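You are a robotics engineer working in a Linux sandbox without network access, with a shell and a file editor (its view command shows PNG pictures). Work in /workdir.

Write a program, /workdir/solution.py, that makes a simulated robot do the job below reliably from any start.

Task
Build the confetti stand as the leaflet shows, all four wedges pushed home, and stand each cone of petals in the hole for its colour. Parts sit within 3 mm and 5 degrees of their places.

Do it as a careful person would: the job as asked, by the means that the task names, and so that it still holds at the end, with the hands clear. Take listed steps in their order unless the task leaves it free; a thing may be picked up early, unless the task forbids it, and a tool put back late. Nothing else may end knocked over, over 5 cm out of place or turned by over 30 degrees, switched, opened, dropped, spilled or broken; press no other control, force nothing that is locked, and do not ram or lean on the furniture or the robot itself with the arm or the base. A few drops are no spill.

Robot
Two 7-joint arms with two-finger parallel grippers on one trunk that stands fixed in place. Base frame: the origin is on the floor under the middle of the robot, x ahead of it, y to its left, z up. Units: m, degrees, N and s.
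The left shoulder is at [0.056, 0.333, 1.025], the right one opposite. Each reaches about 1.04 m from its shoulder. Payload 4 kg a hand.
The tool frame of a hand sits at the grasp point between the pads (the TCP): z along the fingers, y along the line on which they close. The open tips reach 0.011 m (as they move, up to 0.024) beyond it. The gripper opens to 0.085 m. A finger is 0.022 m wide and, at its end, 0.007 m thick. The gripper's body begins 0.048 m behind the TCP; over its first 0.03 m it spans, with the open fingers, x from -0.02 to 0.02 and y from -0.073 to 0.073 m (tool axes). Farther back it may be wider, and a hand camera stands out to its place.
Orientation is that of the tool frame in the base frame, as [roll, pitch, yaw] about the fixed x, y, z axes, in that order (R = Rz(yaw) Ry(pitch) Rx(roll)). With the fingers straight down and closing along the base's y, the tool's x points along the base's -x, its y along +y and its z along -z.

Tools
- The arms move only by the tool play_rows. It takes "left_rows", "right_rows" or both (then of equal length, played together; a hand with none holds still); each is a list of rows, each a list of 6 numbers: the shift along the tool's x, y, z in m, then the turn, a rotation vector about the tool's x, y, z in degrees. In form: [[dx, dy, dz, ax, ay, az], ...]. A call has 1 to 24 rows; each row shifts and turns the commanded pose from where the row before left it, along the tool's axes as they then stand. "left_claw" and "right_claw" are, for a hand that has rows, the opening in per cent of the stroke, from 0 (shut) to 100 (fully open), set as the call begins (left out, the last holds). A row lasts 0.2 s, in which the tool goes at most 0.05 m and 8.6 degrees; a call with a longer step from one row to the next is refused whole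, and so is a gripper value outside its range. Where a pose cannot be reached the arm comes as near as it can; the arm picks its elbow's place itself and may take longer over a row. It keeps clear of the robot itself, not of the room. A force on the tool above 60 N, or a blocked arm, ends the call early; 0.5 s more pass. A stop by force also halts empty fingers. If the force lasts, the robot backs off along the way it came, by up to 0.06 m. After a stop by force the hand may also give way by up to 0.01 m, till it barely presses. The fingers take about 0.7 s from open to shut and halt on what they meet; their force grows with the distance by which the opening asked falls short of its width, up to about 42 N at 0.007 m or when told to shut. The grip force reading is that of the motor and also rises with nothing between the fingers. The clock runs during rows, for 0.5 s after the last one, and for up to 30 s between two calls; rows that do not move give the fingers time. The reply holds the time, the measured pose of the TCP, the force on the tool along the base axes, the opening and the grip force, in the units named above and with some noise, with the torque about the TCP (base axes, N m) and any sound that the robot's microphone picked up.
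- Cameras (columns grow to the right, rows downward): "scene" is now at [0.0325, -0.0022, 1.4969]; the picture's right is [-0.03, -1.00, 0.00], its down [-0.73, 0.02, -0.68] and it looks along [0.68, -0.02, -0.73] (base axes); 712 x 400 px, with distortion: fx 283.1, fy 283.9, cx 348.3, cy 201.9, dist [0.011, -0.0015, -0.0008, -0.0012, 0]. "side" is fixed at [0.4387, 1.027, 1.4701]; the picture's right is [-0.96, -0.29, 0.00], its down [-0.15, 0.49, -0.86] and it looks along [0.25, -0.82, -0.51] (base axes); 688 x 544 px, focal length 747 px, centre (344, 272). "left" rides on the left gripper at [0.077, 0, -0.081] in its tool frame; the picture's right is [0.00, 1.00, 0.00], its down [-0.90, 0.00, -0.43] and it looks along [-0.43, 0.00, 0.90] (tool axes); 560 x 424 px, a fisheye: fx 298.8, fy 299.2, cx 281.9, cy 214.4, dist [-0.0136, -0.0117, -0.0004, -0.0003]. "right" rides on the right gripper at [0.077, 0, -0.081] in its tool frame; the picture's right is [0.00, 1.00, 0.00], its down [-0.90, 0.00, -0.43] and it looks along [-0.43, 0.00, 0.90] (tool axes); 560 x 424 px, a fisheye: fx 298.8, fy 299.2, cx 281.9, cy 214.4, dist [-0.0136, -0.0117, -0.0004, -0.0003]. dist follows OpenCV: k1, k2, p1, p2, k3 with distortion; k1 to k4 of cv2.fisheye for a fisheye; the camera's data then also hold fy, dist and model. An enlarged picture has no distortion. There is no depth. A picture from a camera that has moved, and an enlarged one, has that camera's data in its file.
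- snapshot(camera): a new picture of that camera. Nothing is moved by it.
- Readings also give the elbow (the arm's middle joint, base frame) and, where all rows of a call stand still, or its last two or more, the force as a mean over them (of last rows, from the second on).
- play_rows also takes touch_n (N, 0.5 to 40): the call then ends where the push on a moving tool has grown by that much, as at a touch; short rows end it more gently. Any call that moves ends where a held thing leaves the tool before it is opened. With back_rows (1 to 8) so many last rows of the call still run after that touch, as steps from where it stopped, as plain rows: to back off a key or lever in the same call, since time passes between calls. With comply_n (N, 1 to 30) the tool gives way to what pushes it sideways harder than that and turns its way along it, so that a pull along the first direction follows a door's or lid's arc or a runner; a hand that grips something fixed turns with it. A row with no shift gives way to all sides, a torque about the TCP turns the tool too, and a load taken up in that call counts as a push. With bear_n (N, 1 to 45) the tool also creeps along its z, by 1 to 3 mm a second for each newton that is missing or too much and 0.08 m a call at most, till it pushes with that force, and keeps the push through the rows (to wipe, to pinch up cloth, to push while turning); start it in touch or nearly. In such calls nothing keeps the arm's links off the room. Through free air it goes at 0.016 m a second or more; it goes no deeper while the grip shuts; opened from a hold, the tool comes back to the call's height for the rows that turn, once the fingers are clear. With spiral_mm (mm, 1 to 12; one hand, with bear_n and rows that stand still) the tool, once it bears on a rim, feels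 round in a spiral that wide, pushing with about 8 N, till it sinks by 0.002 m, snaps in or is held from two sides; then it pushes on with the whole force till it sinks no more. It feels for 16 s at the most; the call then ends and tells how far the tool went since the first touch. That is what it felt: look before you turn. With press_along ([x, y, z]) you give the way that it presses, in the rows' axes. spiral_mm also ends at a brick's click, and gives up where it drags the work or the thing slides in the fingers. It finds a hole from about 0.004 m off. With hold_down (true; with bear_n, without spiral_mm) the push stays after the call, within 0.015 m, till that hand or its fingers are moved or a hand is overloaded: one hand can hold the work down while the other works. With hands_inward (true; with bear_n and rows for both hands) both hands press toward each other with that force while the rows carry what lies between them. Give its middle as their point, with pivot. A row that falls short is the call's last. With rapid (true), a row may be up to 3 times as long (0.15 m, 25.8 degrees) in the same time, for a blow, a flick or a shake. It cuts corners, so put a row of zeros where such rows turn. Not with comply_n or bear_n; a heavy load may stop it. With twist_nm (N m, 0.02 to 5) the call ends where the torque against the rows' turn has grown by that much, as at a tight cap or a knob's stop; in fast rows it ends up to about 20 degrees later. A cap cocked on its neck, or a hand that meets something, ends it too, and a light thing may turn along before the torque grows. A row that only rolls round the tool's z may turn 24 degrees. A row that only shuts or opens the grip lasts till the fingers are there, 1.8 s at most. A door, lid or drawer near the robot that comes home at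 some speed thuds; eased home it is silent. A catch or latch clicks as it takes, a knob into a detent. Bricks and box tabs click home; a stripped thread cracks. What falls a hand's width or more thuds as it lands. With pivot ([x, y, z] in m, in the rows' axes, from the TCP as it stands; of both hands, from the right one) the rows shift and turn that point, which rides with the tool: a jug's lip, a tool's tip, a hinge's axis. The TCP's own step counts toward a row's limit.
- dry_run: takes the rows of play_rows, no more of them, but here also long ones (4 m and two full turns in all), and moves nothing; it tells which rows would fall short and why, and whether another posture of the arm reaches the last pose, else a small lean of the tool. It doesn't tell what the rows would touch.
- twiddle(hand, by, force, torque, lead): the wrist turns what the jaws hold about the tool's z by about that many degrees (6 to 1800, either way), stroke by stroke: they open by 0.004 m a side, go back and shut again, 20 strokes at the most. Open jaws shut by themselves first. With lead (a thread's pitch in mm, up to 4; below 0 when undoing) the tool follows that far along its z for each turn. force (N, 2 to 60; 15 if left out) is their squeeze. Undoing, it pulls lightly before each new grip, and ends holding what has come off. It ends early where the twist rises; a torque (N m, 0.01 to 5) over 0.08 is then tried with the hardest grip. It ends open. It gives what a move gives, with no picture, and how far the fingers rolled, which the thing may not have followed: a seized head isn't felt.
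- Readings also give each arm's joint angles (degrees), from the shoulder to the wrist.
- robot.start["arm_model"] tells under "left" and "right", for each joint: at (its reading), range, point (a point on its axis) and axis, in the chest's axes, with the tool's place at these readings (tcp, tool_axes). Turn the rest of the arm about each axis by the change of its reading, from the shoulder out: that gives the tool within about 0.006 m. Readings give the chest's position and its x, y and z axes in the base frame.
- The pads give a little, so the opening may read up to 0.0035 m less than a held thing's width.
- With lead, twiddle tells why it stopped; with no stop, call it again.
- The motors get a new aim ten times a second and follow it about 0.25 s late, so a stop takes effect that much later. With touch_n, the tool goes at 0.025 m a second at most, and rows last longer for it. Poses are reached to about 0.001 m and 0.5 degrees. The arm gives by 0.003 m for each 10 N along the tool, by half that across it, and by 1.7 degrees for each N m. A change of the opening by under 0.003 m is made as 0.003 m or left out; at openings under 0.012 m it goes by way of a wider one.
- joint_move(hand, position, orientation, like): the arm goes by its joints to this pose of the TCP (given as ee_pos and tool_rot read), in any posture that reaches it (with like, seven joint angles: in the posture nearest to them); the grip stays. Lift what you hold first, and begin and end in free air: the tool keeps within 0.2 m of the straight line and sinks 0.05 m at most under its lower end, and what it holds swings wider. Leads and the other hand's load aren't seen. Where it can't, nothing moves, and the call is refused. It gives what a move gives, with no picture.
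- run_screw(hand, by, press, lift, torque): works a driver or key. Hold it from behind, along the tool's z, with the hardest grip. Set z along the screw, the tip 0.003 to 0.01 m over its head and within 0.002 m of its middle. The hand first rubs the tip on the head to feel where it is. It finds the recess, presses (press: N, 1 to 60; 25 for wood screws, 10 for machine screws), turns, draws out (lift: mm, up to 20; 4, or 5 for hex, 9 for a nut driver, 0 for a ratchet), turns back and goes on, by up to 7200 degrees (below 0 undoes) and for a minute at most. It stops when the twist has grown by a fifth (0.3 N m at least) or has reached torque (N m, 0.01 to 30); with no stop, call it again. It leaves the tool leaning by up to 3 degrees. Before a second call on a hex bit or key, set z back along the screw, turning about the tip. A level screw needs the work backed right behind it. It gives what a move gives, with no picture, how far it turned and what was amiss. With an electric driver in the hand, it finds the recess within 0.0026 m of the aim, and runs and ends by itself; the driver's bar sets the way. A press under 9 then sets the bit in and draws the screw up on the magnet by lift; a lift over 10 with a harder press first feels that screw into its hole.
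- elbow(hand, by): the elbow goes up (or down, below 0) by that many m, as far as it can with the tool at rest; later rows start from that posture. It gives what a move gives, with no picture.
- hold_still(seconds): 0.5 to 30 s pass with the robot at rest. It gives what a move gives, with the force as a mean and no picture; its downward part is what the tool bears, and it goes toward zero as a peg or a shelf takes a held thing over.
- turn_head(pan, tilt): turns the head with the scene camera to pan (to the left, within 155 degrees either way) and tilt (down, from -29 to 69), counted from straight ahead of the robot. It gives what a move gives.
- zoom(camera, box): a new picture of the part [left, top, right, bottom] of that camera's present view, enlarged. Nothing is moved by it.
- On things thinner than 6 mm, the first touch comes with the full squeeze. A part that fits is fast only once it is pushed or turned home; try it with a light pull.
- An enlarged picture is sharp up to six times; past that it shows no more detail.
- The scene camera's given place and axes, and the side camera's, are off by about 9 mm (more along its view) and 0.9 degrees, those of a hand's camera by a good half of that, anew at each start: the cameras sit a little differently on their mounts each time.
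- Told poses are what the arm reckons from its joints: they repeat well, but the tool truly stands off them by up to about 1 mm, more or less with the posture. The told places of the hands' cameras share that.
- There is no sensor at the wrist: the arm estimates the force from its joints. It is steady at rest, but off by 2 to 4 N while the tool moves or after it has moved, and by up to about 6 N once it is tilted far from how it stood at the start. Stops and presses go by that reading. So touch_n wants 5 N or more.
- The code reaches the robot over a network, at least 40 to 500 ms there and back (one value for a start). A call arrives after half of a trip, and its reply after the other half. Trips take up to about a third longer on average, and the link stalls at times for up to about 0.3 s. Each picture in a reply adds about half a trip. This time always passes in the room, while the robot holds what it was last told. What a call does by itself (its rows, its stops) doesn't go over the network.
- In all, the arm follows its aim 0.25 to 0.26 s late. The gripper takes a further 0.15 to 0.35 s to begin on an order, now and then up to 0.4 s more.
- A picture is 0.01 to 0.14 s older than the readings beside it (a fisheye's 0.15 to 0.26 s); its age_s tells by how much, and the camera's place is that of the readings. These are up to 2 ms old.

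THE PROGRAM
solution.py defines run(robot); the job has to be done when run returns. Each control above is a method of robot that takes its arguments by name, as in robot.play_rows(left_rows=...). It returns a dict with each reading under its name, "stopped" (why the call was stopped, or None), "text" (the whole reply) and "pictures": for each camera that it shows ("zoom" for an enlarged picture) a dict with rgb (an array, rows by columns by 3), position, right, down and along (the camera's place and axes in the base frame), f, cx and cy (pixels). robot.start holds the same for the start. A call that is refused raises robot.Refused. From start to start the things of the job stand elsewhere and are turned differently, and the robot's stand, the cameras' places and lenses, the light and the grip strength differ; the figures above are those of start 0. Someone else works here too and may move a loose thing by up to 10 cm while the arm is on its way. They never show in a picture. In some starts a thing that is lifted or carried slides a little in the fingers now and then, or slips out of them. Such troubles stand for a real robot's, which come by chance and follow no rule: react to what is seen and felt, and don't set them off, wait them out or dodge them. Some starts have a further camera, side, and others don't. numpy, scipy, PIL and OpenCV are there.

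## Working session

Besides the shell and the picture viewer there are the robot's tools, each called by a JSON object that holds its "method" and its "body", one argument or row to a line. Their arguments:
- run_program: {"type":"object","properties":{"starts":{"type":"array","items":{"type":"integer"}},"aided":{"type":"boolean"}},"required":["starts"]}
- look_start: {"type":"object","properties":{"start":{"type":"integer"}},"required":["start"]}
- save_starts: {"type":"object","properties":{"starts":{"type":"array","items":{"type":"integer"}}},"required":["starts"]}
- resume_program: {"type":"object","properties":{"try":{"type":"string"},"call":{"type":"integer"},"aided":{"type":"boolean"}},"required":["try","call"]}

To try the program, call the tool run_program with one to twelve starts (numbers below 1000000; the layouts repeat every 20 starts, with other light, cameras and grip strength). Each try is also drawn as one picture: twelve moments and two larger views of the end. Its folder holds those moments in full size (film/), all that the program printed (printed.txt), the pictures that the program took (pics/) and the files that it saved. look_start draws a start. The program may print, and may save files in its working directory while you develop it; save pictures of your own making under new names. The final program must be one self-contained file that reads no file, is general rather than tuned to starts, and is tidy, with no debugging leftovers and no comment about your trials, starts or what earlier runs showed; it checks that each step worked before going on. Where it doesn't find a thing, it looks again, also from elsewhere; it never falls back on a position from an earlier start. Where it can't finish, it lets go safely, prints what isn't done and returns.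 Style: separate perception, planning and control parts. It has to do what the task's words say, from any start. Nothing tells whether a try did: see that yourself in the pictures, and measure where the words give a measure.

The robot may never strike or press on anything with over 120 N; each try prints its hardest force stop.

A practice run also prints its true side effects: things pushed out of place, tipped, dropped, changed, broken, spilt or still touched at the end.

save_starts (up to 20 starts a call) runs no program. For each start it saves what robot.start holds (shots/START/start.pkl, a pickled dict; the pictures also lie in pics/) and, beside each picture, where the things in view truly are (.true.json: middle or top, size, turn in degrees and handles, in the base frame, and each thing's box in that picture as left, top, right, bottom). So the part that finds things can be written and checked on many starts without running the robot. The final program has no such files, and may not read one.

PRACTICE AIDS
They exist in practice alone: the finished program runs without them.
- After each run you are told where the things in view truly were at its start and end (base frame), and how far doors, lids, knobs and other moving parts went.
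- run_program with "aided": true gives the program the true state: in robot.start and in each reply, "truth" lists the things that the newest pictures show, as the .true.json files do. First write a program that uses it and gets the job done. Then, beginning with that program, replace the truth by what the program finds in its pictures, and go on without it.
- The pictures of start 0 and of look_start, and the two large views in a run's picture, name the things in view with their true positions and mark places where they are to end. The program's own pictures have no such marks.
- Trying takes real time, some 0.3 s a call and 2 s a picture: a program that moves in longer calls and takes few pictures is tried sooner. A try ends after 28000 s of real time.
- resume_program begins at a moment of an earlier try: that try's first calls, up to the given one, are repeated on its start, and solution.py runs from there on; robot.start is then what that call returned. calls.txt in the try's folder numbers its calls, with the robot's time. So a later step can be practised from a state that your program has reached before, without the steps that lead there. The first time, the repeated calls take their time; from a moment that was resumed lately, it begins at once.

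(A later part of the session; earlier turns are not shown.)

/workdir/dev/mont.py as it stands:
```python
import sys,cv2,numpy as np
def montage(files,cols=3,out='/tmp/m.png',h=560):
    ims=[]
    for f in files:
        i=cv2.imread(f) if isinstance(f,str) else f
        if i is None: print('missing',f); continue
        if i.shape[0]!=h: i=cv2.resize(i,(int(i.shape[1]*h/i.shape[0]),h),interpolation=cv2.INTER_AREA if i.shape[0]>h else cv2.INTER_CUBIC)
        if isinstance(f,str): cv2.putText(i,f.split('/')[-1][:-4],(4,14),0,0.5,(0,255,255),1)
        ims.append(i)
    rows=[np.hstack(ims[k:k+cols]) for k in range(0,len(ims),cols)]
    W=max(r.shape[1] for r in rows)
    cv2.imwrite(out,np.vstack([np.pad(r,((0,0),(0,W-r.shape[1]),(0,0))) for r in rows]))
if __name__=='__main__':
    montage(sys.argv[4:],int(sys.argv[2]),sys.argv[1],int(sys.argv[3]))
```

```bash
cd /workdir; cat dev/kin.py dev/explib.py dev/e2.py dev/mk.sh dev/tools.py
```

```text
import numpy as np, cv2
from scipy.spatial.transform import Rotation as Rot
def pose(R=None,p=(0,0,0)):
    T=np.eye(4)
    if R is not None: T[:3,:3]=R
    T[:3,3]=p; return T
def rv(v): return Rot.from_rotvec(v).as_matrix()
def rx(d): return rv([np.radians(d),0,0])
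def ry(d): return rv([0,np.radians(d),0])
def rz(d): return rv([0,0,np.radians(d)])
def inv(T): return pose(T[:3,:3].T,-T[:3,:3].T@T[:3,3])
def tool_rot(yaw,tilt,roll=0):
    "fingers point down, leaning by tilt toward the heading yaw; camera on top at roll 0"
    return rz(yaw)@ry(-tilt)@np.diag([1.,-1,-1])@rz(roll)
class Kin:
    def __init__(s,start,hand):
        m=start['arm_model'][hand]; C=np.array(start['chest axes']).T; c=np.array(start['chest position'])
        s.at=np.radians(m['at']); s.lim=np.radians(m['range'])
        s.pt=np.array(m['point'])@C.T+c; s.ax=np.array(m['axis'])@C.T; s.ax/=np.linalg.norm(s.ax,axis=1)[:,None]
        s.T0=pose(Rot.from_matrix(C@np.array(m['tool_axes']).T).as_matrix(),C@m['tcp']+c)
    def fk(s,q):
        T=np.eye(4); P=[];A=[]
        for i in range(7):
            P.append(T[:3,:3]@s.pt[i]+T[:3,3]); A.append(T[:3,:3]@s.ax[i])
            R=cv2.Rodrigues(s.ax[i]*(q[i]-s.at[i]))[0]; T=T@pose(R,s.pt[i]-R@s.pt[i])
        return T@s.T0,np.array(P),np.array(A)
    def ik(s,T,q,rest=None,it=80):
        q=np.array(q,float)
        for k in range(it):
            F,P,A=s.fk(q)
            e=np.r_[T[:3,3]-F[:3,3],0.3*Rot.from_matrix(T[:3,:3]@F[:3,:3].T).as_rotvec()]
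            J=np.vstack([np.cross(A,F[:3,3]-P).T,0.3*A.T])
            Ji=J.T@np.linalg.inv(J@J.T+1e-4*np.eye(6))
            d=Ji@e
            if rest is not None and k<it-15: d+=(np.eye(7)-Ji@J)@(0.2*(rest-q))
            d*=min(1,0.3/np.abs(d).max())
            q=np.clip(q+d,s.lim[:,0],s.lim[:,1])
        return q,np.linalg.norm(e)
import pickle, time
class X:
    """exploration helper"""
    def __init__(s,robot):
        s.r=robot; s.state=dict(robot.start); s.n=0; s.log=[]
        s.cam=dict(robot.start.get('pictures',{}))
    def upd(s,r):
        s.state.update({k:v for k,v in r.items() if k not in('pictures',)}); return r
    def T(s,h): return pose(Rot.from_euler('xyz',s.state[h+'_tool_rot'],degrees=True).as_matrix(),s.state[h+'_ee_pos'])
    def q(s,h): return s.state[h+'_joint angles']
    def rows(s,A,B,step=0.04,turn=8.0):
        w=Rot.from_matrix(A[:3,:3].T@B[:3,:3]).as_rotvec()
        n=int(max(1,np.ceil(np.linalg.norm(B[:3,3]-A[:3,3])/step),np.ceil(np.degrees(np.linalg.norm(w))/turn)))
        out=[];P=A
        for i in range(1,n+1):
            Q=pose(A[:3,:3]@rv(w*i/n),A[:3,3]+(B[:3,3]-A[:3,3])*i/n); D=inv(P)@Q; P=Q
            out.append([*map(float,D[:3,3]),*map(float,np.degrees(Rot.from_matrix(D[:3,:3]).as_rotvec()))])
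        return out
    def play(s,h,rows,claw=None,verbose=True,**kw):
        for i in range(0,len(rows),24):
            a={h+'_rows':rows[i:i+24]}
            if claw is not None: a[h+'_claw']=float(claw)
            r=s.upd(s.r.play_rows(**a,**kw))
            extra=[l for l in r['text'].split('\n') if not l.startswith(('left_','right_','chest','head','time','left joints','right joints'))]
            if verbose: print(f"t={r['time']}",h,r[h+'_ee_pos'],r[h+'_tool_rot'],'q',s.q(h),'F',r[h+'_ft_force'],'gap',r[h+'_finger_gap'],r[h+'_gripper_force'],r['stopped'],extra)
            if r['stopped']: break
        return r
    def move(s,h,B,step=0.04,turn=8.0,still=0,**kw):
        return s.play(h,s.rows(s.T(h),B,step,turn)+[[0.]*6]*still,**kw)
    def shift(s,h,d,**kw):
        B=s.T(h); B[:3,3]+=d; return s.move(h,B,**kw)
    def roll(s,h,deg):
        n=int(np.ceil(abs(deg)/20)); return s.play(h,[[0,0,0,0,0,deg/n]]*n)
    def grip(s,h,mm): return s.play(h,[[0.]*6],claw=mm/85*100)
    def camera_up(s,h):
        j7=s.q(h)[6]
        sign=-1 if h=='left' else 1
        s.roll(h,sign*j7)
    def keep(s,name,p,r=None):
        d=dict(p); d['state']={k:v for k,v in s.state.items() if k not in('pictures','text','arm_model')}; 
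        if r is not None: d['truth']=r.get('truth')
        cv2.imwrite(f'x_{name}.png',p['rgb'][:,:,::-1]); pickle.dump(d,open(f'x_{name}.pkl','wb'))
    def snap(s,cam,name):
        r=s.r.snapshot(camera=cam); p=r['pictures'][cam]; s.cam[cam]=p; s.keep(name,p,r); return p
    def campose(s,cam):
        if cam in('left','right'):
            M=pose(np.array([[0,1,0],[-0.9027,0,-0.4303],[-0.4303,0,0.9027]]).T,[0.0767,0,-0.0812]); return s.T(cam)@M
        p=s.cam[cam]; return pose(np.array([p['right'],p['down'],p['along']]).T,p['position'])
    def zoom(s,cam,name,point,half):
        C=s.campose(cam); c=(inv(C)@np.r_[point,1])[:3]; p=s.cam[cam]; H,W=p['rgb'].shape[:2]
        d=np.linalg.norm(c)
        if cam in('left','right'):
            rr=np.hypot(c[0],c[1]); th=np.arctan2(rr,c[2]); uv=p['f']*th*c[:2]/rr; hh=p['f']*half/d
        else: uv=p['f']*c[:2]/c[2]; hh=p['f']*half/c[2]
        u,v=uv+[p['cx'],p['cy']]
        box=[max(0,u-hh),max(0,v-hh),min(W,u+hh),min(H,v+hh)]
        try: r=s.r.zoom(camera=cam,box=[float(b) for b in box])
        except s.r.Refused as e: print('zoom refused',name,box,e); return
        p=r['pictures']['zoom']; p['camera']=cam; s.keep(name,p,r); return p
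    def aim(s,point,dist,yaw,down):
        "tool pose whose camera looks at point from dist, heading yaw, looking down by 'down' degrees (90 = straight down)"
        R=tool_rot(yaw,90-down+25.5)
        along=R@np.array([-0.4303,0,0.9027]); c=np.array(point)-dist*along
        return pose(R,c-R@np.array([0.0767,0,-0.0812]))
def truth(robot,name): return [t for t in robot.start['truth'] if t['name']==name]
REST=np.radians([0,40,0,70,0,40,0])
def go(x,h,T,rest=None):
    if not hasattr(x,'K'): x.K={k:Kin(pickle.load(open('/workdir/shots/0/start.pkl','rb')),k) for k in('left','right')}
    rest=REST if rest is None else np.radians(rest)
    q,e=x.K[h].ik(T,rest,rest)
    t0=x.state['time']; q0=np.array(x.q(h))
    r=x.upd(x.r.joint_move(hand=h,position=[float(a) for a in T[:3,3]],orientation=[float(a) for a in Rot.from_matrix(T[:3,:3]).as_euler('xyz',degrees=True)],like=[float(a) for a in np.degrees(q)]))
    print(f"t={r['time']} GO dt={r['time']-t0:.1f} dq={np.abs(np.array(x.q(h))-q0).max():.0f}",h,r[h+'_ee_pos'],r[h+'_tool_rot'],'q',x.q(h),'want',np.degrees(q).round(),'e %.4f'%e,r['stopped'])
def still(x,s=1.0): 
    r=x.upd(x.r.hold_still(seconds=s)); return r
def flat(x,y,z,yaw): return pose(rz(yaw),(x,y,z))
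def sh(x=0,y=0,z=0): return pose(None,(x,y,z))
def tr(r,name): return [(t['centre'],t['yaw'],t['tilt']) for t in r['truth'] if t['name']==name]
def run(robot):
    x=X(robot)
    for h in('left','right'):
        B=x.T(h); B[2,3]=1.08; x.move(h,B)
        x.camera_up(h)
    go(x,'left',pose(tool_rot(0,20),[0.55,0.35,1.1]))
    go(x,'right',pose(tool_rot(0,20),[0.58,-0.15,1.0]))
    # the right gripper, seen by the left camera
    c=x.T('right')@np.array([0,0,-0.05,1]); c=c[:3]
    go(x,'left',x.aim(c,0.3,-90,25)); still(x,1.5)
    x.zoom('left','grip_side',c,0.12)
    for g in (85,56,30,16,9,0):
        x.grip('right',g); still(x,0.5); x.zoom('right',f'fing{g}',(x.T('right')@[0,0,0,1])[:3],0.06)
    x.zoom('left','grip_side0',c,0.12)
    B=x.T('right')@pose(rz(90)); x.move('right',B); still(x,1.5)
    for g in (0,9,30,56,85):
        x.grip('right',g); still(x,0.5); x.zoom('left',f'grip_face{g}',c,0.10)
    x.move('right',B@pose(rz(-90)))
    go(x,'left',pose(tool_rot(0,20),[0.55,0.35,1.1]))
    # side
    S=flat(0.7395,-0.2503,0.758,-3.9); G=pose(tool_rot(0,50),[0.005,0,0.115])
    x.grip('right',35)
    go(x,'right',S@G@sh(z=-0.08)); still(x)
    x.zoom('right','side_pre',(S@[0,0,0.12,1])[:3],0.11)
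    x.move('right',S@G,step=0.01); still(x)
    x.zoom('right','side_at',(S@[0,0,0.12,1])[:3],0.09)
    x.grip('right',0)
    x.shift('right',[0,0,0.03],step=0.005); x.shift('right',[0,0,0.06],step=0.02); still(x)
    x.zoom('right','side_held',(x.T('right')@inv(G)@[0,0,0.12,1])[:3],0.09)
    H=flat(0.68,-0.15,0.88,0); x.move('right',H@G,step=0.025)
    for i,(yaw,down,d) in enumerate([(-90,15,0.28),(-60,35,0.28)]):
        go(x,'left',x.aim((H@[0,0,0.07,1])[:3],d,yaw,down)); still(x,1.5)
        x.zoom('left',f'held{i}',(H@[0,0,0.08,1])[:3],0.12)
        for n,p in dict(t0=[-0.04,0,0],t1=[0.04,0,0],front=[-0.07,0,0.03],post=[0.065,0,0.16]).items(): x.zoom('left',f'held{i}_'+n,(H@[*p,1])[:3],0.035)
    go(x,'left',x.aim([0.778,-0.154,0.8],0.28,-70,45))
    P=flat(0.778,-0.0193,0.762,0.25)@sh(y=-0.135)
    x.move('right',P@sh(z=0.06)@G,step=0.025); x.move('right',P@sh(z=0.016)@G,step=0.01); still(x,1.5); x.move('right',P@sh(z=0.016)@G); still(x)
    x.zoom('left','ins0',(P@[0,0,0.01,1])[:3],0.06); x.zoom('right','ins0r',(P@[0,0,0.05,1])[:3],0.1)
    r=x.move('right',P@sh(z=-0.003)@G,step=0.001,touch_n=8); print(r['text']); still(x)
    x.zoom('left','ins1',(P@[0,0,0.01,1])[:3],0.06)
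    print('depth',(inv(P)@x.T('right')@inv(G)).round(4),tr(x.state,'stand side'))
    r=x.play('right',[[0.]*6]*5,bear_n=15,press_along=[float(a) for a in x.T('right')[:3,:3].T@[0,0,-1]]); print(r['text'])
    print('depth',(inv(P)@x.T('right')@inv(G)).round(4),tr(x.state,'stand side'))
    x.grip('right',35); x.move('right',x.T('right')@sh(z=-0.08),step=0.02); still(x)
    x.zoom('left','ins2',(P@[0,0,0.08,1])[:3],0.12); print(tr(x.state,'stand side'))
    # rail and sign
    go(x,'left',pose(tool_rot(0,20),[0.55,0.35,1.1]))
    for name,S,top in(('rail',flat(0.702,-0.416,0.746,-9),0.030),('sign',flat(0.694,-0.466,0.746,-9),0.052)):
        G=pose(tool_rot(0,25),[-0.01,0,0.042 if name=='rail' else 0.05])
        x.grip('right',25)
        go(x,'right',sh(z=0.25)@S@G); x.move('right',sh(z=0.08)@S@G); still(x)
        x.zoom('right',name+'_pre',S[:3,3],0.17)
        x.move('right',S@G,step=0.01); x.grip('right',0)
        x.shift('right',[0,0,0.03],step=0.005); x.shift('right',[0,0,0.2],step=0.025); still(x)
        x.zoom('right',name+'_held',(x.T('right')@inv(G))[:3,3],0.15)
        H=flat(0.6,-0.15,1.02,0); x.move('right',H@G,step=0.025)
        go(x,'left',x.aim((H@[0,0,0.02,1])[:3],0.3,-90,15)); still(x,1.5)
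        x.zoom('left',name,(H@[0,0,0.02,1])[:3],0.17)
        for s in(-1,1): x.zoom('left',name+f'_end{s}',(H@[s*0.135,0,0.02,1])[:3],0.035)
        x.move('right',sh(z=0.25)@S@G,step=0.025); x.move('right',sh(z=0.02)@S@G,step=0.025); still(x); x.move('right',sh(z=0.0)@S@G,step=0.002,touch_n=6)
        x.grip('right',25); x.shift('right',[0,0,0.25])
#!/bin/bash
cd /workdir/dev; cat kin.py explib.py $1 > ../solution.py
"""offline helpers"""
import pickle,glob,json,sys
exec(open('/workdir/dev/p0_head.py').read()); exec(open('/workdir/dev/p1_solids.py').read())
from mont import montage
np.set_printoptions(suppress=True,precision=3,linewidth=170)
class V:
    def __init__(s,f,C=None):
        p=pickle.load(open(f,'rb')); s.p=p; s.rgb=p['rgb']; s.img=cv2.GaussianBlur(p['rgb'].astype(np.float32),(0,0),0.7)
        s.told=pose(Rotation.from_matrix(np.array([p['right'],p['down'],p['along']]).T).as_matrix(),p['position'])
        s.f=p['f']; s.c=np.array([p['cx'],p['cy']])-0.5; s.C=np.eye(4) if C is None else C
    @property
    def T(s): return s.told@s.C
    def tool(s,h):
        st=s.p['state']; return pose(Rotation.from_euler('xyz',st[h+'_tool_rot'],degrees=True).as_matrix(),st[h+'_ee_pos'])
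    def proj(s,P,T=None,k=1):
        c=apply(inverse(s.T if T is None else T),P); return c[...,:2]/c[...,2:]*s.f*k+s.c
    def rays(s,uv): return np.c_[(np.atleast_2d(uv)-s.c)/s.f,np.ones(len(np.atleast_2d(uv)))]@s.T[:3,:3].T
    def onplane(s,uv,T,axis,val):
        I=inverse(T); o=apply(I,s.T[:3,3]); d=s.rays(uv)@I[:3,:3].T
        return o+d*((val-o[axis])/d[:,axis])[:,None]
    def ortho(s,T,axes,lo,hi,val,res):
        a,b=['xyz'.index(k) for k in axes]; c=3-a-b
        U,W=np.meshgrid(np.arange(lo[0],hi[0],res),np.arange(hi[1],lo[1],-res))
        P=np.zeros(U.shape+(3,)); P[...,a]=U;P[...,b]=W;P[...,c]=val
        uv=s.proj(apply(T,P*MM)).astype(np.float32)
        return cv2.remap(s.rgb,uv[...,0],uv[...,1],cv2.INTER_CUBIC)[:,:,::-1].copy()
def grid(im,lo,hi,res,step,lab=2):
    o=im.copy()
    for k,u in enumerate(np.arange(np.ceil(lo[0]/step)*step,hi[0],step)):
        x=int(round((u-lo[0])/res)); cv2.line(o,(x,0),(x,im.shape[0]),(255,255,0),1)
    for k,w in enumerate(np.arange(np.ceil(lo[1]/step)*step,hi[1],step)):
        y=int(round((hi[1]-w)/res)); cv2.line(o,(0,y),(im.shape[1],y),(255,255,0),1)
    o=cv2.addWeighted(o,0.25,im,0.75,0)
    for u in np.arange(np.ceil(lo[0]/step/lab)*step*lab,hi[0],step*lab): cv2.putText(o,'%g'%u,(int((u-lo[0])/res)-8,12),0,0.4,(0,255,255),1)
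    for w in np.arange(np.ceil(lo[1]/step/lab)*step*lab,hi[1],step*lab): cv2.putText(o,'%g'%w,(2,int((hi[1]-w)/res)+4),0,0.4,(0,255,255),1)
    return o
def visible(v,sh,T,others=()):
    eye=v.T[:3,3]; P=apply(T,sh.points); d=unit(eye-P)
    a=np.sum(d*(sh.face_a@T[:3,:3].T),1); b=np.sum(d*(sh.face_b@T[:3,:3].T),1)
    uv=v.proj(P); H,W=v.rgb.shape[:2]
    ok=(np.maximum(a,b)>0.05)&(uv>6).all(1)&(uv<[W-7,H-7]).all(1)&((P-eye)@v.T[:3,2]>0.02)
    idx=np.flatnonzero(ok)
    Q=apply(T,sh.points[idx]+unit(sh.face_a+sh.face_b)[idx]*0.0002)
    for s,S in [(sh,T),*others]:
        h=s.hides(S,Q,eye); idx=idx[~h]; Q=Q[~h]
    return idx
def match(v,sh,T,R,others=(),minstr=0.02):
    idx=visible(v,sh,T,others); P=apply(T,sh.points[idx]); uv=v.proj(P)
    t=unit(v.proj(P+sh.tangents[idx]@T[:3,:3].T*1e-4)-uv); n=np.c_[-t[:,1],t[:,0]]
    o=np.arange(-R-2,R+3); al=np.arange(-2,3)
    G=(uv[:,None,None]+o[None,:,None,None]*n[:,None,None]+al[None,None,:,None]*t[:,None,None]).reshape(len(uv),-1,2).astype(np.float32)
    if not len(uv): return idx,uv,n,np.zeros(0)
    pr=cv2.remap(v.img,G[...,0],G[...,1],cv2.INTER_LINEAR,borderMode=cv2.BORDER_REPLICATE).reshape(len(uv),len(o),5,3).mean(2)
    g=np.linalg.norm(pr[:,2:]-pr[:,:-2],axis=2)/(np.linalg.norm(pr.mean(1),axis=1)[:,None]+40)
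    c=g[:,1:-1]; pk=(c>=g[:,:-2])&(c>=g[:,2:]); oo=o[2:-2]
    k=np.argmax(pk*c*np.exp(-0.5*(oo/(0.7*R))**2),1); r=np.arange(len(k))
    a,b,cc=g[r,k],g[r,k+1],g[r,k+2]; off=oo[k]+0.5*(a-cc)/np.minimum(a-2*b+cc,-1e-9)
    ok=pk[r,k]&(b>minstr)
    return idx[ok],(uv+off[:,None]*n)[ok],n[ok],b[ok]
def draw(v,items,scale=1,others=()):
    im=cv2.resize(v.rgb[:,:,::-1],None,fx=scale,fy=scale,interpolation=cv2.INTER_CUBIC)
    for sh,T in items:
        for u in v.proj(apply(T,sh.points[visible(v,sh,T,[o for o in items if o[1] is not T]+list(others))])):
            cv2.circle(im,tuple(np.round(((u+0.5)*scale-0.5)*16).astype(int)),10,(0,255,0),-1,cv2.LINE_AA,4)
    return im
def fit(model,x0,Rs=(12,8,5,3,3),prior=None,verbose=True):
    """model(x) -> list of (view, camera pose, shape, T)"""
    x=np.array(x0,float)
    for R in Rs:
        ms=[]
        items=model(x)
        for v,Tc,sh,T in items:
            v.C=inverse(v.told)@Tc; ms.append(match(v,sh,T,R,[(s,S) for w,_,s,S in items if w is v and S is not T]+getattr(v,'occ',[])))
        def res(x):
            out=[np.sum((v.proj(apply(T,sh.points[i]),Tc)-m)*n,1) for (v,Tc,sh,T),(i,m,n,b) in zip(model(x),ms)]
            if prior: out.append(prior(x))
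            return np.concatenate(out)
        s=least_squares(res,x,loss='soft_l1' if R>5 else 'cauchy',f_scale=max(0.4,R/8),max_nfev=8,diff_step=None,x_scale='jac'); x=s.x
        if verbose: print('R',R,'n',len(s.fun),'mad %.3f'%np.median(np.abs(s.fun)))
    for v,Tc,sh,T in model(x): v.C=inverse(v.told)@Tc
    return x
```

View /workdir/start0/pics/000_scene.png

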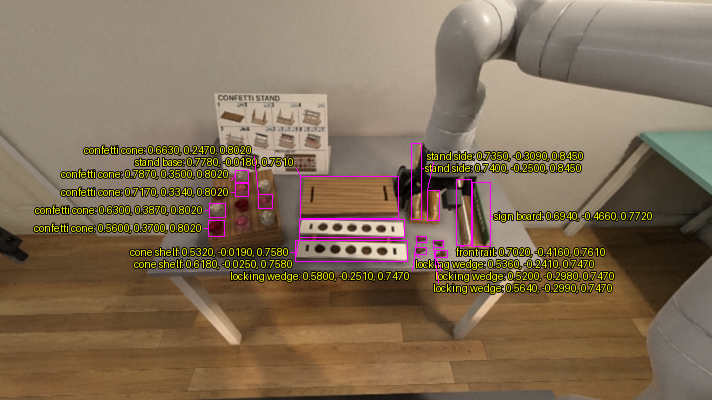

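View /workdir/start0/pics/000_side.png

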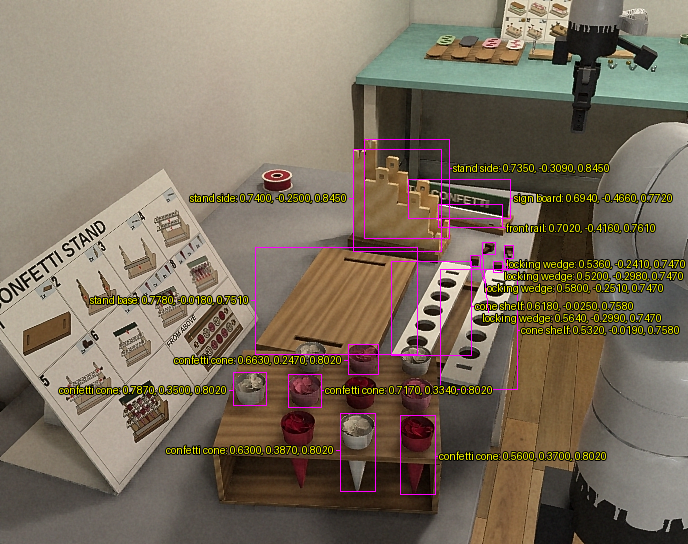

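```bash
cd /workdir; ls runs/005_start0 runs/004_start0 | head -150; tail -30 runs/005_start0/calls.txt; tail -12 runs/005_start0/printed.txt | cut -c1-260; cat dev/m1.py dev/m3.py
```

```text
runs/004_start0:
calls.txt
film
film.png
pics
printed.txt
solution.py
x_lcal0.pkl
x_lcal0.png
x_lcal0_full.pkl
x_lcal0_full.png
x_lcal1.pkl
x_lcal1.png
x_lcal1_full.pkl
x_lcal1_full.png
x_lcal2.pkl
x_lcal2.png
x_lcal2_full.pkl
x_lcal2_full.png
x_lcal3.pkl
x_lcal3.png
x_lcal4.pkl
x_lcal4.png
x_lcal5.pkl
x_lcal5.png
x_rcal0.pkl
x_rcal0.png
x_rcal0_full.pkl
x_rcal0_full.png
x_rcal1.pkl
x_rcal1.png
x_rcal1_full.pkl
x_rcal1_full.png
x_rcal2.pkl
x_rcal2.png
x_rcal2_full.pkl
x_rcal2_full.png
x_rcal3.pkl
x_rcal3.png
x_rcal4.pkl
x_rcal4.png
x_rcal5.pkl
x_rcal5.png
x_scene.pkl
x_scene.png
x_side.pkl
x_side.png
x_side_front.pkl
x_side_front.png
x_side_full.pkl
x_side_full.png
x_side_low.pkl
x_side_low.png
x_side_post.pkl
x_side_post.png
x_side_up.pkl
x_side_up.png
x_slot0.pkl
x_slot0.png
x_slot0_full.pkl
x_slot0_full.png
x_slot1.pkl
x_slot1.png
x_slot1_full.pkl
x_slot1_full.png
x_wedge0.pkl
x_wedge0.png
x_wedge0_full.pkl
x_wedge0_full.png
x_wedge1.pkl
x_wedge1.png
x_wedge1_full.pkl
x_wedge1_full.png
x_wedge2.pkl
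x_wedge2.png
x_wedge2_full.pkl
x_wedge2_full.png
x_wedgeB0.pkl
x_wedgeB0.png
x_wedgeB1.pkl
x_wedgeB1.png
x_wedgeB2.pkl
x_wedgeB2.png

runs/005_start0:
calls.txt
film
film.png
pics
printed.txt
solution.py
x_fing0.pkl
x_fing0.png
x_fing16.pkl
x_fing16.png
x_fing30.pkl
x_fing30.png
x_fing56.pkl
x_fing56.png
x_fing85.pkl
x_fing85.png
x_fing9.pkl
x_fing9.png
x_grip_face0.pkl
x_grip_face0.png
x_grip_face30.pkl
x_grip_face30.png
x_grip_face56.pkl
x_grip_face56.png
x_grip_face85.pkl
x_grip_face85.png
x_grip_face9.pkl
x_grip_face9.png
x_grip_side.pkl
x_grip_side.png
x_grip_side0.pkl
x_grip_side0.png
x_side_at.pkl
x_side_at.png
x_side_held.pkl
x_side_held.png
x_side_pre.pkl
x_side_pre.png
31 46.5 s play_rows
32 47.6 s hold_still
33 47.7 s zoom
34 49.0 s play_rows
35 50.0 s hold_still
36 50.1 s zoom
37 51.4 s play_rows
38 52.4 s hold_still
39 52.5 s zoom
40 53.8 s play_rows
41 54.8 s hold_still
42 54.9 s zoom
43 56.2 s play_rows
44 57.3 s hold_still
45 57.3 s zoom
46 60.4 s play_rows
47 67.0 s joint_move
48 68.4 s play_rows
49 72.4 s joint_move
50 74.1 s hold_still
51 74.2 s zoom
52 76.5 s play_rows
53 78.0 s hold_still
54 78.1 s zoom
55 79.6 s play_rows
56 81.5 s play_rows
57 82.9 s play_rows
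58 84.5 s hold_still
59 84.6 s zoom
60 86.2 s play_rows
  File "solution.py", line 148, in run
    go(x,'left',x.aim((H@[0,0,0.07,1])[:3],d,yaw,down)); still(x,1.5)
    ~~^^^^^^^^^^^^^^^^^^^^^^^^^^^^^^^^^^^^^^^^^^^^^^^^^
  File "solution.py", line 110, in go
    r=x.upd(x.r.joint_move(hand=h,position=[float(a) for a in T[:3,3]],orientation=[float(a) for a in Rot.from_matrix(T[:3,:3]).as_euler('xyz',degrees=True)],like=[float(a) for a in np.degrees(q)]))
            ~~~~~~~~~~~~~~^^^^^^^^^^^^^^^^^^^^^^^^^^^^^^^^^^^^^^^^^^^^^^^^^^^^^^^^^^^^^^^^^^^^^^^^^^^^^^^^^^^^^^^^^^^^^^^^^^^^^^^^^^^^^^^^^^^^^^^^^^^^^^^^^^^^^^^^^^^^^^^^^^^^^^^^^^^^^^^^^^^^^^^^^^^
           ~~~~~~~~~~~~^^
Refused: it found no way there; nothing moved
from tools import *
D='/workdir/runs/004_start0/x_'
def shelf(r=16.5,pitch=48,sx=12.5,sy=5.5,sp=135):
    return Shape([Plate(rectangle(0,0,28,170),(-9,0),holes=[circle(0,pitch*k,r) for k in range(-2,3)]+[rectangle(0,s*sp,sx,sy) for s in(-1,1)])],keep=lambda p:p[:,2]>-0.1)
SH=shelf()
BASE=Shape([Plate(rectangle(0,0,95,170),(-22,0))],keep=lambda p:p[:,2]>-0.1)
out={}
for h in 'rl':
    vs=[V(D+f'{h}cal{i}.pkl') for i in range(6)]
    def model(x,free=False):
        A=flat(0.532+x[6]*MM,-0.019+x[7]*MM,0.763,-4+x[8]); B=flat(0.618+x[9]*MM,-0.025+x[10]*MM,0.763,-4+x[11]); S=flat(0.778+x[12]*MM,-0.018+x[13]*MM,0.762,x[14])
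        C=nudge(x[:6]*MM); it=[]
        for k,v in enumerate(vs):
            Tc=v.told@C
            if len(x)>15: Tc=Tc@nudge(x[15+6*k:21+6*k]*MM)
            it+=[(v,Tc,SH,A),(v,Tc,SH,B),(v,Tc,BASE,S)]
        return it
    x=fit(model,np.zeros(15),Rs=(20,14,10,6,4,3))
    print(h,x)
    x=fit(model,np.r_[x,np.zeros(36)],Rs=(3,3),prior=lambda x:x[15:]*0.2)
    print(h,x[:15]); print(x[15:].reshape(6,6))
    out[h]=nudge(x[:6]*MM)
    it=model(x)
    montage([draw(v,[(s,T) for w,_,s,T in it if w is v]) for v in vs],3,f'/tmp/{h}.png')
    if h=='r':
        v=vs[3]; cv2.imwrite('/tmp/o.png',grid(v.ortho(it[0][3],'yx',(-180,-35),(10,35),0,0.1),(-180,-35),(10,35),0.1,5))
    out[h+'items']=[(i[3]) for i in it[:3]]
pickle.dump(out,open('cal004.pkl','wb'))
from tools import *
D='/workdir/runs/004_start0/x_'
cal=pickle.load(open('cal004.pkl','rb'))
vs=[V(D+f'side{n}.pkl',cal['l']) for n in ['','_front','_low','_up','_post']]
P0=dict(fz=36,fnx=-78,fnw=3,fnb=20,ncx=1.5,ncz=3,s1=-66,z1=87,t1=-34,tw=12,th=29,tc=3,hw=4.5,h0=9,h1=18,s2=-1,z2=127,t2=31,s3=66,pnx=78,pnb=171)
def side(p):
    g=type('G',(),p)
    def notch(x,top,bot): return [(x-g.fnw-g.ncx,top),(x-g.fnw,top-g.ncz),(x-g.fnw,bot),(x+g.fnw,bot),(x+g.fnw,top-g.ncz),(x+g.fnw+g.ncx,top)]
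    def tab(x,z): return [(x-g.tw,z),(x-g.tw,z+g.th-g.tc),(x-g.tw+g.tc,z+g.th),(x+g.tw-g.tc,z+g.th),(x+g.tw,z+g.th-g.tc),(x+g.tw,z)]
    o=[(-90,0),(-90,g.fz),*notch(g.fnx,g.fz,g.fnb),(g.s1,g.fz),(g.s1,g.z1),*tab(g.t1,g.z1),(g.s2,g.z1),(g.s2,g.z2),*tab(g.t2,g.z2),(g.s3,g.z2),(g.s3,187),*notch(g.pnx,187,g.pnb),(90,187),(90,0)]
    return Plate(o,(-4.5,4.5),'xzy',[rectangle(x,z+(g.h0+g.h1)/2,g.hw,(g.h1-g.h0)/2) for x,z in((g.t1,g.z1),(g.t2,g.z2))])
class PShape(Shape):
    counts=None
    def __init__(s,solids,counts,spacing):
        s.solids=solids; E=np.array([e for so in solids for e in so.edges()])
        if not counts: counts.append(np.maximum(1,(np.linalg.norm(E[:,1]-E[:,0],axis=1)/(spacing*MM)).astype(int)))
        c=counts[0]; i=np.repeat(np.arange(len(E)),c); t=np.concatenate([(np.arange(k)+.5)/k for k in c])[:,None]
        s.points=E[i,0]+(E[i,1]-E[i,0])*t; s.tangents=unit(E[i,1]-E[i,0]); s.face_a=E[i,2]; s.face_b=E[i,3]
if __name__=='__main__':
    cnt=[]
    def model(x):
        p={k:v+(x[7+i] if len(x)>7 else 0) for i,(k,v) in enumerate(P0.items())}
        sh=PShape([side(p)],cnt,0.8); T=flat(0.74,-0.25,0.758,-4)@nudge(x[:6]*MM); T2=T@shift(x[6]*MM,-0.06,0)
        return [(v,v.told@cal['l'],sh,T) for v in vs]
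    x=fit(model,np.zeros(7),Rs=(12,8,5))
    print(x)
    x=fit(model,np.r_[x,np.zeros(len(P0))],Rs=(10,7,5,4,3,3),prior=lambda x:x[7:]*0.3)
    print(x[:7],{k:round(float(v+x[7+i]),2) for i,(k,v) in enumerate(P0.items())})
    it=model(x); montage([draw(v,[(s,T)]) for v,_,s,T in it],3,'/tmp/a.png')
```

```bash
cd /workdir; cat shots/0/pics/000_scene.true.json | head -c 5000; python3 - <<'E'
import pickle
s=pickle.load(open('/workdir/shots/0/start.pkl','rb'))
print(s.keys()); print(s['arm_model']); print(s['text'])
E
```

```text
{"time_s": 0.0, "things": [{"name": "stand base", "centre": [0.778, -0.018, 0.751], "size": [0.34, 0.19, 0.022], "yaw": -90.0, "tilt": 0, "foot_top_z": [0.74, 0.762], "box": [300, 176, 398, 218]}, {"name": "stand side", "centre": [0.74, -0.25, 0.845], "size": [0.009, 0.18, 0.199], "yaw": -94.0, "tilt": 0, "foot_top_z": [0.746, 0.945], "box": [411, 143, 421, 219]}, {"name": "stand side", "centre": [0.735, -0.309, 0.845], "size": [0.009, 0.18, 0.199], "yaw": -94.0, "tilt": 0, "foot_top_z": [0.746, 0.945], "box": [427, 190, 439, 220]}, {"name": "front rail", "centre": [0.702, -0.416, 0.761], "size": [0.31, 0.005, 0.03], "yaw": -9.0, "tilt": 0, "foot_top_z": [0.746, 0.776], "box": [456, 179, 471, 245]}, {"name": "sign board", "centre": [0.694, -0.466, 0.772], "size": [0.31, 0.005, 0.052], "yaw": -9.0, "tilt": 0, "foot_top_z": [0.746, 0.798], "box": [472, 182, 490, 246]}, {"name": "cone shelf", "centre": [0.532, -0.019, 0.758], "size": [0.34, 0.056, 0.009], "yaw": -94.0, "tilt": 0, "foot_top_z": [0.754, 0.763], "box": [295, 240, 407, 261]}, {"name": "locking wedge", "centre": [0.536, -0.241, 0.747], "size": [0.03, 0.016, 0.015], "yaw": 102.0, "tilt": 0, "foot_top_z": [0.74, 0.755], "box": [415, 247, 426, 254]}, {"name": "locking wedge", "centre": [0.52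, -0.298, 0.747], "size": [0.03, 0.016, 0.015], "yaw": -76.0, "tilt": 0, "foot_top_z": [0.74, 0.755], "box": [435, 250, 447, 257]}, {"name": "cone shelf", "centre": [0.618, -0.025, 0.758], "size": [0.34, 0.056, 0.009], "yaw": -94.0, "tilt": 0, "foot_top_z": [0.754, 0.763], "box": [299, 219, 404, 237]}, {"name": "locking wedge", "centre": [0.58, -0.251, 0.747], "size": [0.03, 0.016, 0.015], "yaw": 92.0, "tilt": 0, "foot_top_z": [0.74, 0.755], "box": [416, 236, 426, 242]}, {"name": "locking wedge", "centre": [0.564, -0.299, 0.747], "size": [0.03, 0.016, 0.015], "yaw": -114.0, "tilt": 0, "foot_top_z": [0.74, 0.755], "box": [433, 240, 443, 247]}, {"name": "confetti cone", "centre": [0.63, 0.387, 0.802], "size": [0.042, 0.042, 0.11], "yaw": -77.0, "tilt": 0, "foot_top_z": [0.747, 0.857], "box": [209, 203, 225, 217]}, {"name": "confetti cone", "centre": [0.717, 0.334, 0.802], "size": [0.042, 0.042, 0.11], "yaw": -27.0, "tilt": 0, "foot_top_z": [0.747, 0.857], "box": [235, 183, 248, 196]}, {"name": "confetti cone", "centre": [0.56, 0.37, 0.802], "size": [0.042, 0.042, 0.11], "yaw": 23.0, "tilt": 0, "foot_top_z": [0.747, 0.857], "box": [208, 220, 224, 236]}, {"name": "confetti cone", "centre": [0.663, 0.247, 0.802], "size": [0.042, 0.042, 0.11], "yaw": 73.0, "tilt": 0, "foot_top_z": [0.747, 0.857], "box": [258, 194, 272, 208]}, {"name": "confetti cone", "centre": [0.787, 0.35, 0.802], "size": [0.042, 0.042, 0.11], "yaw": 123.0, "tilt": 0, "foot_top_z": [0.747, 0.857], "box": [235, 170, 248, 182]}]}dict_keys(['stopped', 'text', 'time', 'left_ee_pos', 'left_tool_rot', 'left_ft_force', 'left_wrist_torque', 'left_finger_gap', 'left_gripper_force', 'left_joint angles', 'left_elbow', 'right_ee_pos', 'right_tool_rot', 'right_ft_force', 'right_wrist_torque', 'right_finger_gap', 'right_gripper_force',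 'right_joint angles', 'right_elbow', 'chest position', 'chest axes', 'head pan, tilt', 'pictures', 'arm_model'])
{'left': {'at': [-54.15, 24.41, -6.6, 82.61, 2.88, 73.18, -132.67], 'range': [[-175.0, 175.0], [-126.0, 126.0], [-175.0, 175.0], [2.0, 145.0], [-175.0, 175.0], [-117.0, 117.0], [-175.0, 175.0]], 'point': [[0.06, 0.33, -0.1284], [0.0556, 0.3331, 0.0], [0.1014, 0.4074, 0.1916], [0.157, 0.4736, 0.3835], [0.297, 0.6159, 0.3233], [0.3659, 0.6903, 0.2926], [0.3659, 0.6902, 0.1251]], 'axis': [[0.0, 0.0, -1.0], [-0.8106, 0.5856, 0.0], [0.242, 0.335, 0.9106], [-0.7439, 0.6666, -0.0475], [0.6489, 0.7034, -0.2901], [-0.7349, 0.6781, 0.0006], [-0.0009, -0.0002, -1.0]], 'slides': [False, False, False, False, False, False, False], 'tcp': [0.3657, 0.6902, -0.0169], 'tool_axes': [[-1.0, 0.0004, 0.0009], [0.0004, 1.0, -0.0002], [-0.0009, -0.0002, -1.0]]}, 'right': {'at': [-10.19, 17.37, -45.58, 85.78, 12.43, 82.03, 144.17], 'range': [[-175.0, 175.0], [-126.0, 126.0], [-175.0, 175.0], [2.0, 145.0], [-175.0, 175.0], [-117.0, 117.0], [-175.0, 175.0]], 'point': [[0.06, -0.33, -0.1284], [0.059, -0.3353, 0.0], [0.1197, -0.3527, 0.2008], [0.178, -0.3586, 0.4029], [0.342, -0.2327, 0.3755], [0.427, -0.1712, 0.3609], [0.427, -0.171, 0.1934]], 'axis': [[0.0, 0.0, 1.0], [0.1769, 0.9842, 0.0], [-0.2938, 0.0528, -0.9544], [-0.5471, 0.8095, 0.2132], [-0.8033, -0.5793, 0.1381], [-0.5849, 0.8111, 0.0], [-0.0005, -0.0003, 1.0]], 'slides': [False, False, False, False, False, False, False], 'tcp': [0.427, -0.171, 0.0514], 'tool_axes': [[-1.0, 0.0006, -0.0005], [0.0006, 1.0, 0.0003], [0.0005, 0.0003, -1.0]]}}
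time: 0.0
left_ee_pos: [0.3662, 0.6898, 1.0078]
left_tool_rot: [180.0, -0.1, -180.0]
left_ft_force: [0.0, 0.0, 0.0]
left_wrist_torque: [0.0, 0.0, 0.0]
left_finger_gap: 0.0852
left_gripper_force: 0.2
left_joint angles: [-54.2, 24.4, -6.6, 82.6, 2.9, 73.2, -132.7]
left_elbow: [0.1569, 0.4739, 1.408]
right_ee_pos: [0.4269, -0.1712, 1.0762]
right_tool_rot: [180.0, 0.0, 179.9]
right_ft_force: [0.0, 0.0, 0.0]
right_wrist_torque: [0.0, 0.0, 0.0]
right_finger_gap: 0.0852
right_gripper_force: 0.1
right_joint angles: [-10.2, 17.4, -45.6, 85.8, 12.4, 82.0, 144.2]
right_elbow: [0.1778, -0.3589, 1.428]
chest position: [-0.0004, 0.0001, 1.0249]
chest axes: [[1.0, -0.0004, 0.0], [0.0004, 1.0, 0.0], [0.0, 0.0, 1.0]]
head pan, tilt: [-1.5, 46.8]
```

```bash
cd /workdir; ls runs/002_start0 runs/003_start1 | head -80; cat dev/mont.py; cat dev/reach.py | head -60; cd dev; python3 mont.py /tmp/a.png 3 500 ../runs/005_start0/x_grip_side.png ../runs/005_start0/x_grip_face9.png ../runs/005_start0/x_grip_face56.png ../runs/005_start0/x_side_held.png ../runs/004_start0/x_side.png ../runs/004_start0/x_wedge1.png
```

```text
runs/002_start0:
calls.txt
film
film.png
leaf.png
leaf_a.png
leaf_b.png
leaf_c.png
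pics
printed.txt
r_sides.png
r_sign.png
r_wedges.png
s_leaf1.png
s_leaf2.png
s_leaf3.png
s_shelf.png
s_sides.png
s_sign.png
s_tray.png
s_wedges.png
solution.py

runs/003_start1:
calls.txt
film
film.png
pics
printed.txt
solution.py
import sys,cv2,numpy as np
def montage(files,cols=3,out='/tmp/m.png',h=560):
    ims=[]
    for f in files:
        i=cv2.imread(f) if isinstance(f,str) else f
        if i is None: print('missing',f); continue
        if i.shape[0]!=h: i=cv2.resize(i,(int(i.shape[1]*h/i.shape[0]),h),interpolation=cv2.INTER_AREA if i.shape[0]>h else cv2.INTER_CUBIC)
        if isinstance(f,str): cv2.putText(i,f.split('/')[-1][:-4],(4,14),0,0.5,(0,255,255),1)
        ims.append(i)
    rows=[np.hstack(ims[k:k+cols]) for k in range(0,len(ims),cols)]
    W=max(r.shape[1] for r in rows)
    cv2.imwrite(out,np.vstack([np.pad(r,((0,0),(0,W-r.shape[1]),(0,0))) for r in rows]))
if __name__=='__main__':
    montage(sys.argv[4:],int(sys.argv[2]),sys.argv[1],int(sys.argv[3]))
from kin import *
import pickle
st=pickle.load(open('../shots/0/start.pkl','rb'))
K={h:Kin(st,h) for h in('left','right')}
rest=np.radians([0,40,0,70,0,40,0])
for h in K:
    T,P,A=K[h].fk(rest); print(h,T.round(3),P.round(3))
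def t(n,h,p,yaw,tilt,roll=0):
    q,e=K[h].ik(pose(tool_rot(yaw,tilt,roll),p),rest,rest)
    F,P,A=K[h].fk(q)
    print(f'{n:22s}',h,p,yaw,tilt,'err %.3f'%e,np.degrees(q).round(),'elbow',P[3].round(2),'wrist',P[5].round(2))
for tl in (30,45,60):
    t('side pick','right',[0.87,-0.24,0.87],8,tl)
    t('side pick','right',[0.72,-0.3,0.87],-10,tl)
    t('side R','right',[0.81,-0.14,0.87],0,tl)
    t('side L','right',[0.81,0.14,0.87],-5,tl)
    t('side L','right',[0.81,0.14,0.93],5,tl)
for tl in (0,20,30,45):
    t('rail pick','right',[0.78,-0.41,0.775],0,tl)
    t('rail place','right',[0.73,0.0,0.79],90,tl)
    t('rail place','right',[0.73,0.0,0.79],96,tl)
    t('rail place','right',[0.73,0.0,0.79],84,tl)
    t('shelf pick','right',[0.53,0.0,0.76],90,tl)
    t('shelf pick','right',[0.63,0.0,0.76],90,tl)
    t('shelf low','right',[0.77,0.0,0.85],90,tl)
    t('shelf high','right',[0.83,0.0,0.90],90,tl)
```

View /tmp/a.png

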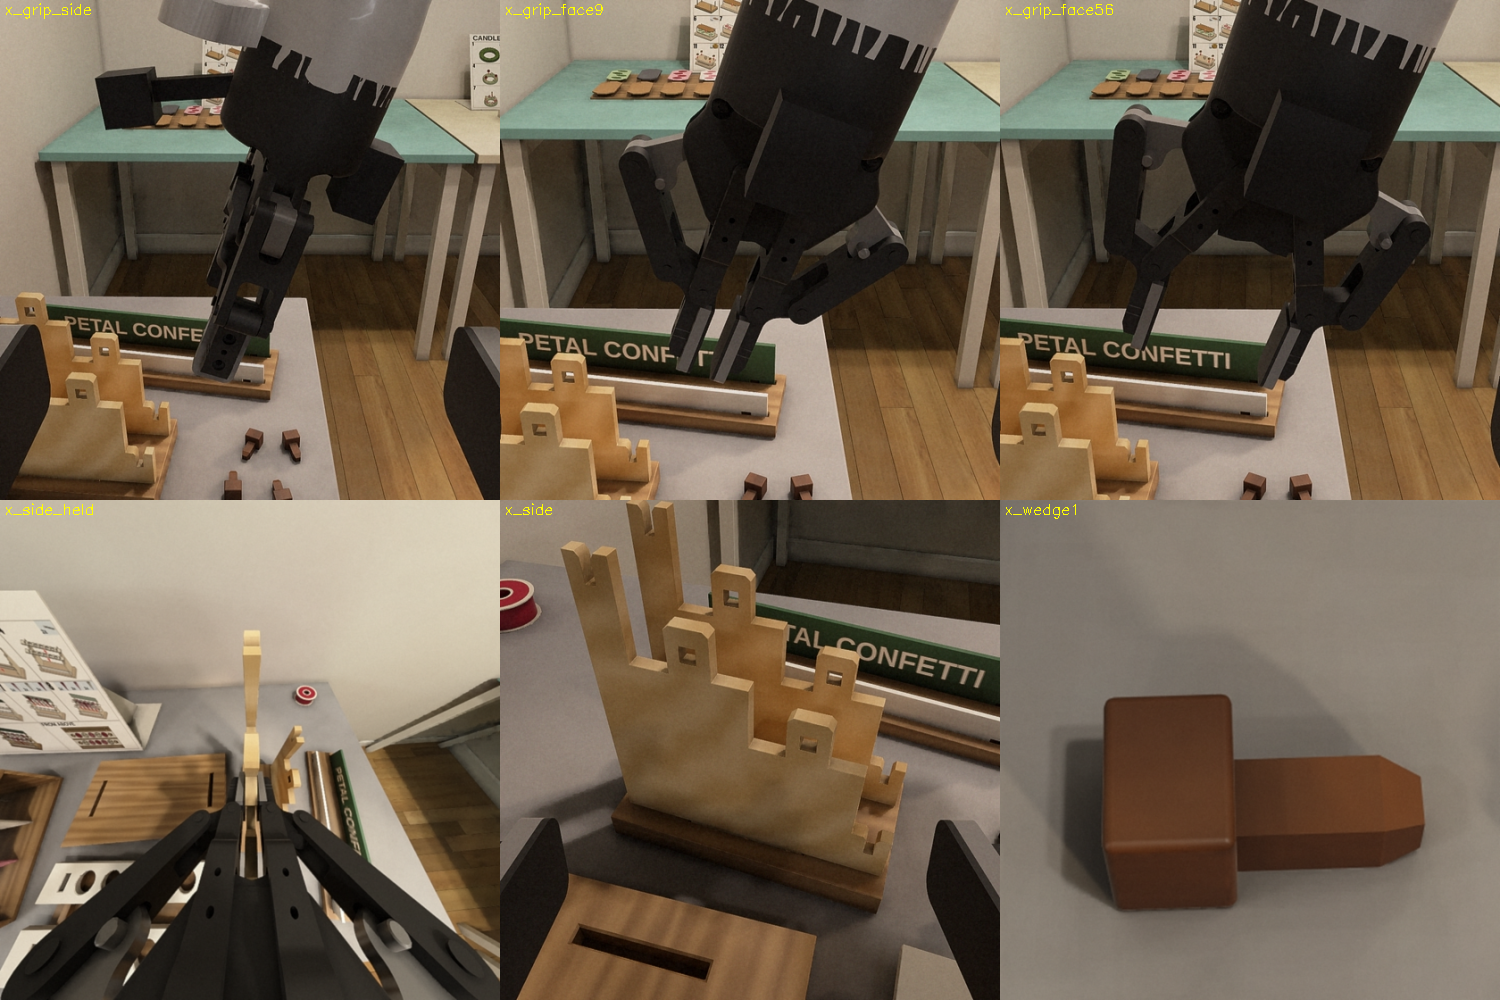

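```bash
cd /workdir/dev; python3 mont.py /tmp/a.png 2 560 ../runs/002_start0/leaf.png ../runs/002_start0/leaf_a.png ../runs/002_start0/leaf_b.png ../runs/002_start0/leaf_c.png; python3 mont.py /tmp/b.png 2 560 ../runs/002_start0/s_leaf1.png ../runs/002_start0/s_leaf2.png ../runs/002_start0/s_leaf3.png ../runs/002_start0/s_tray.png
```

```text
(no output)
```

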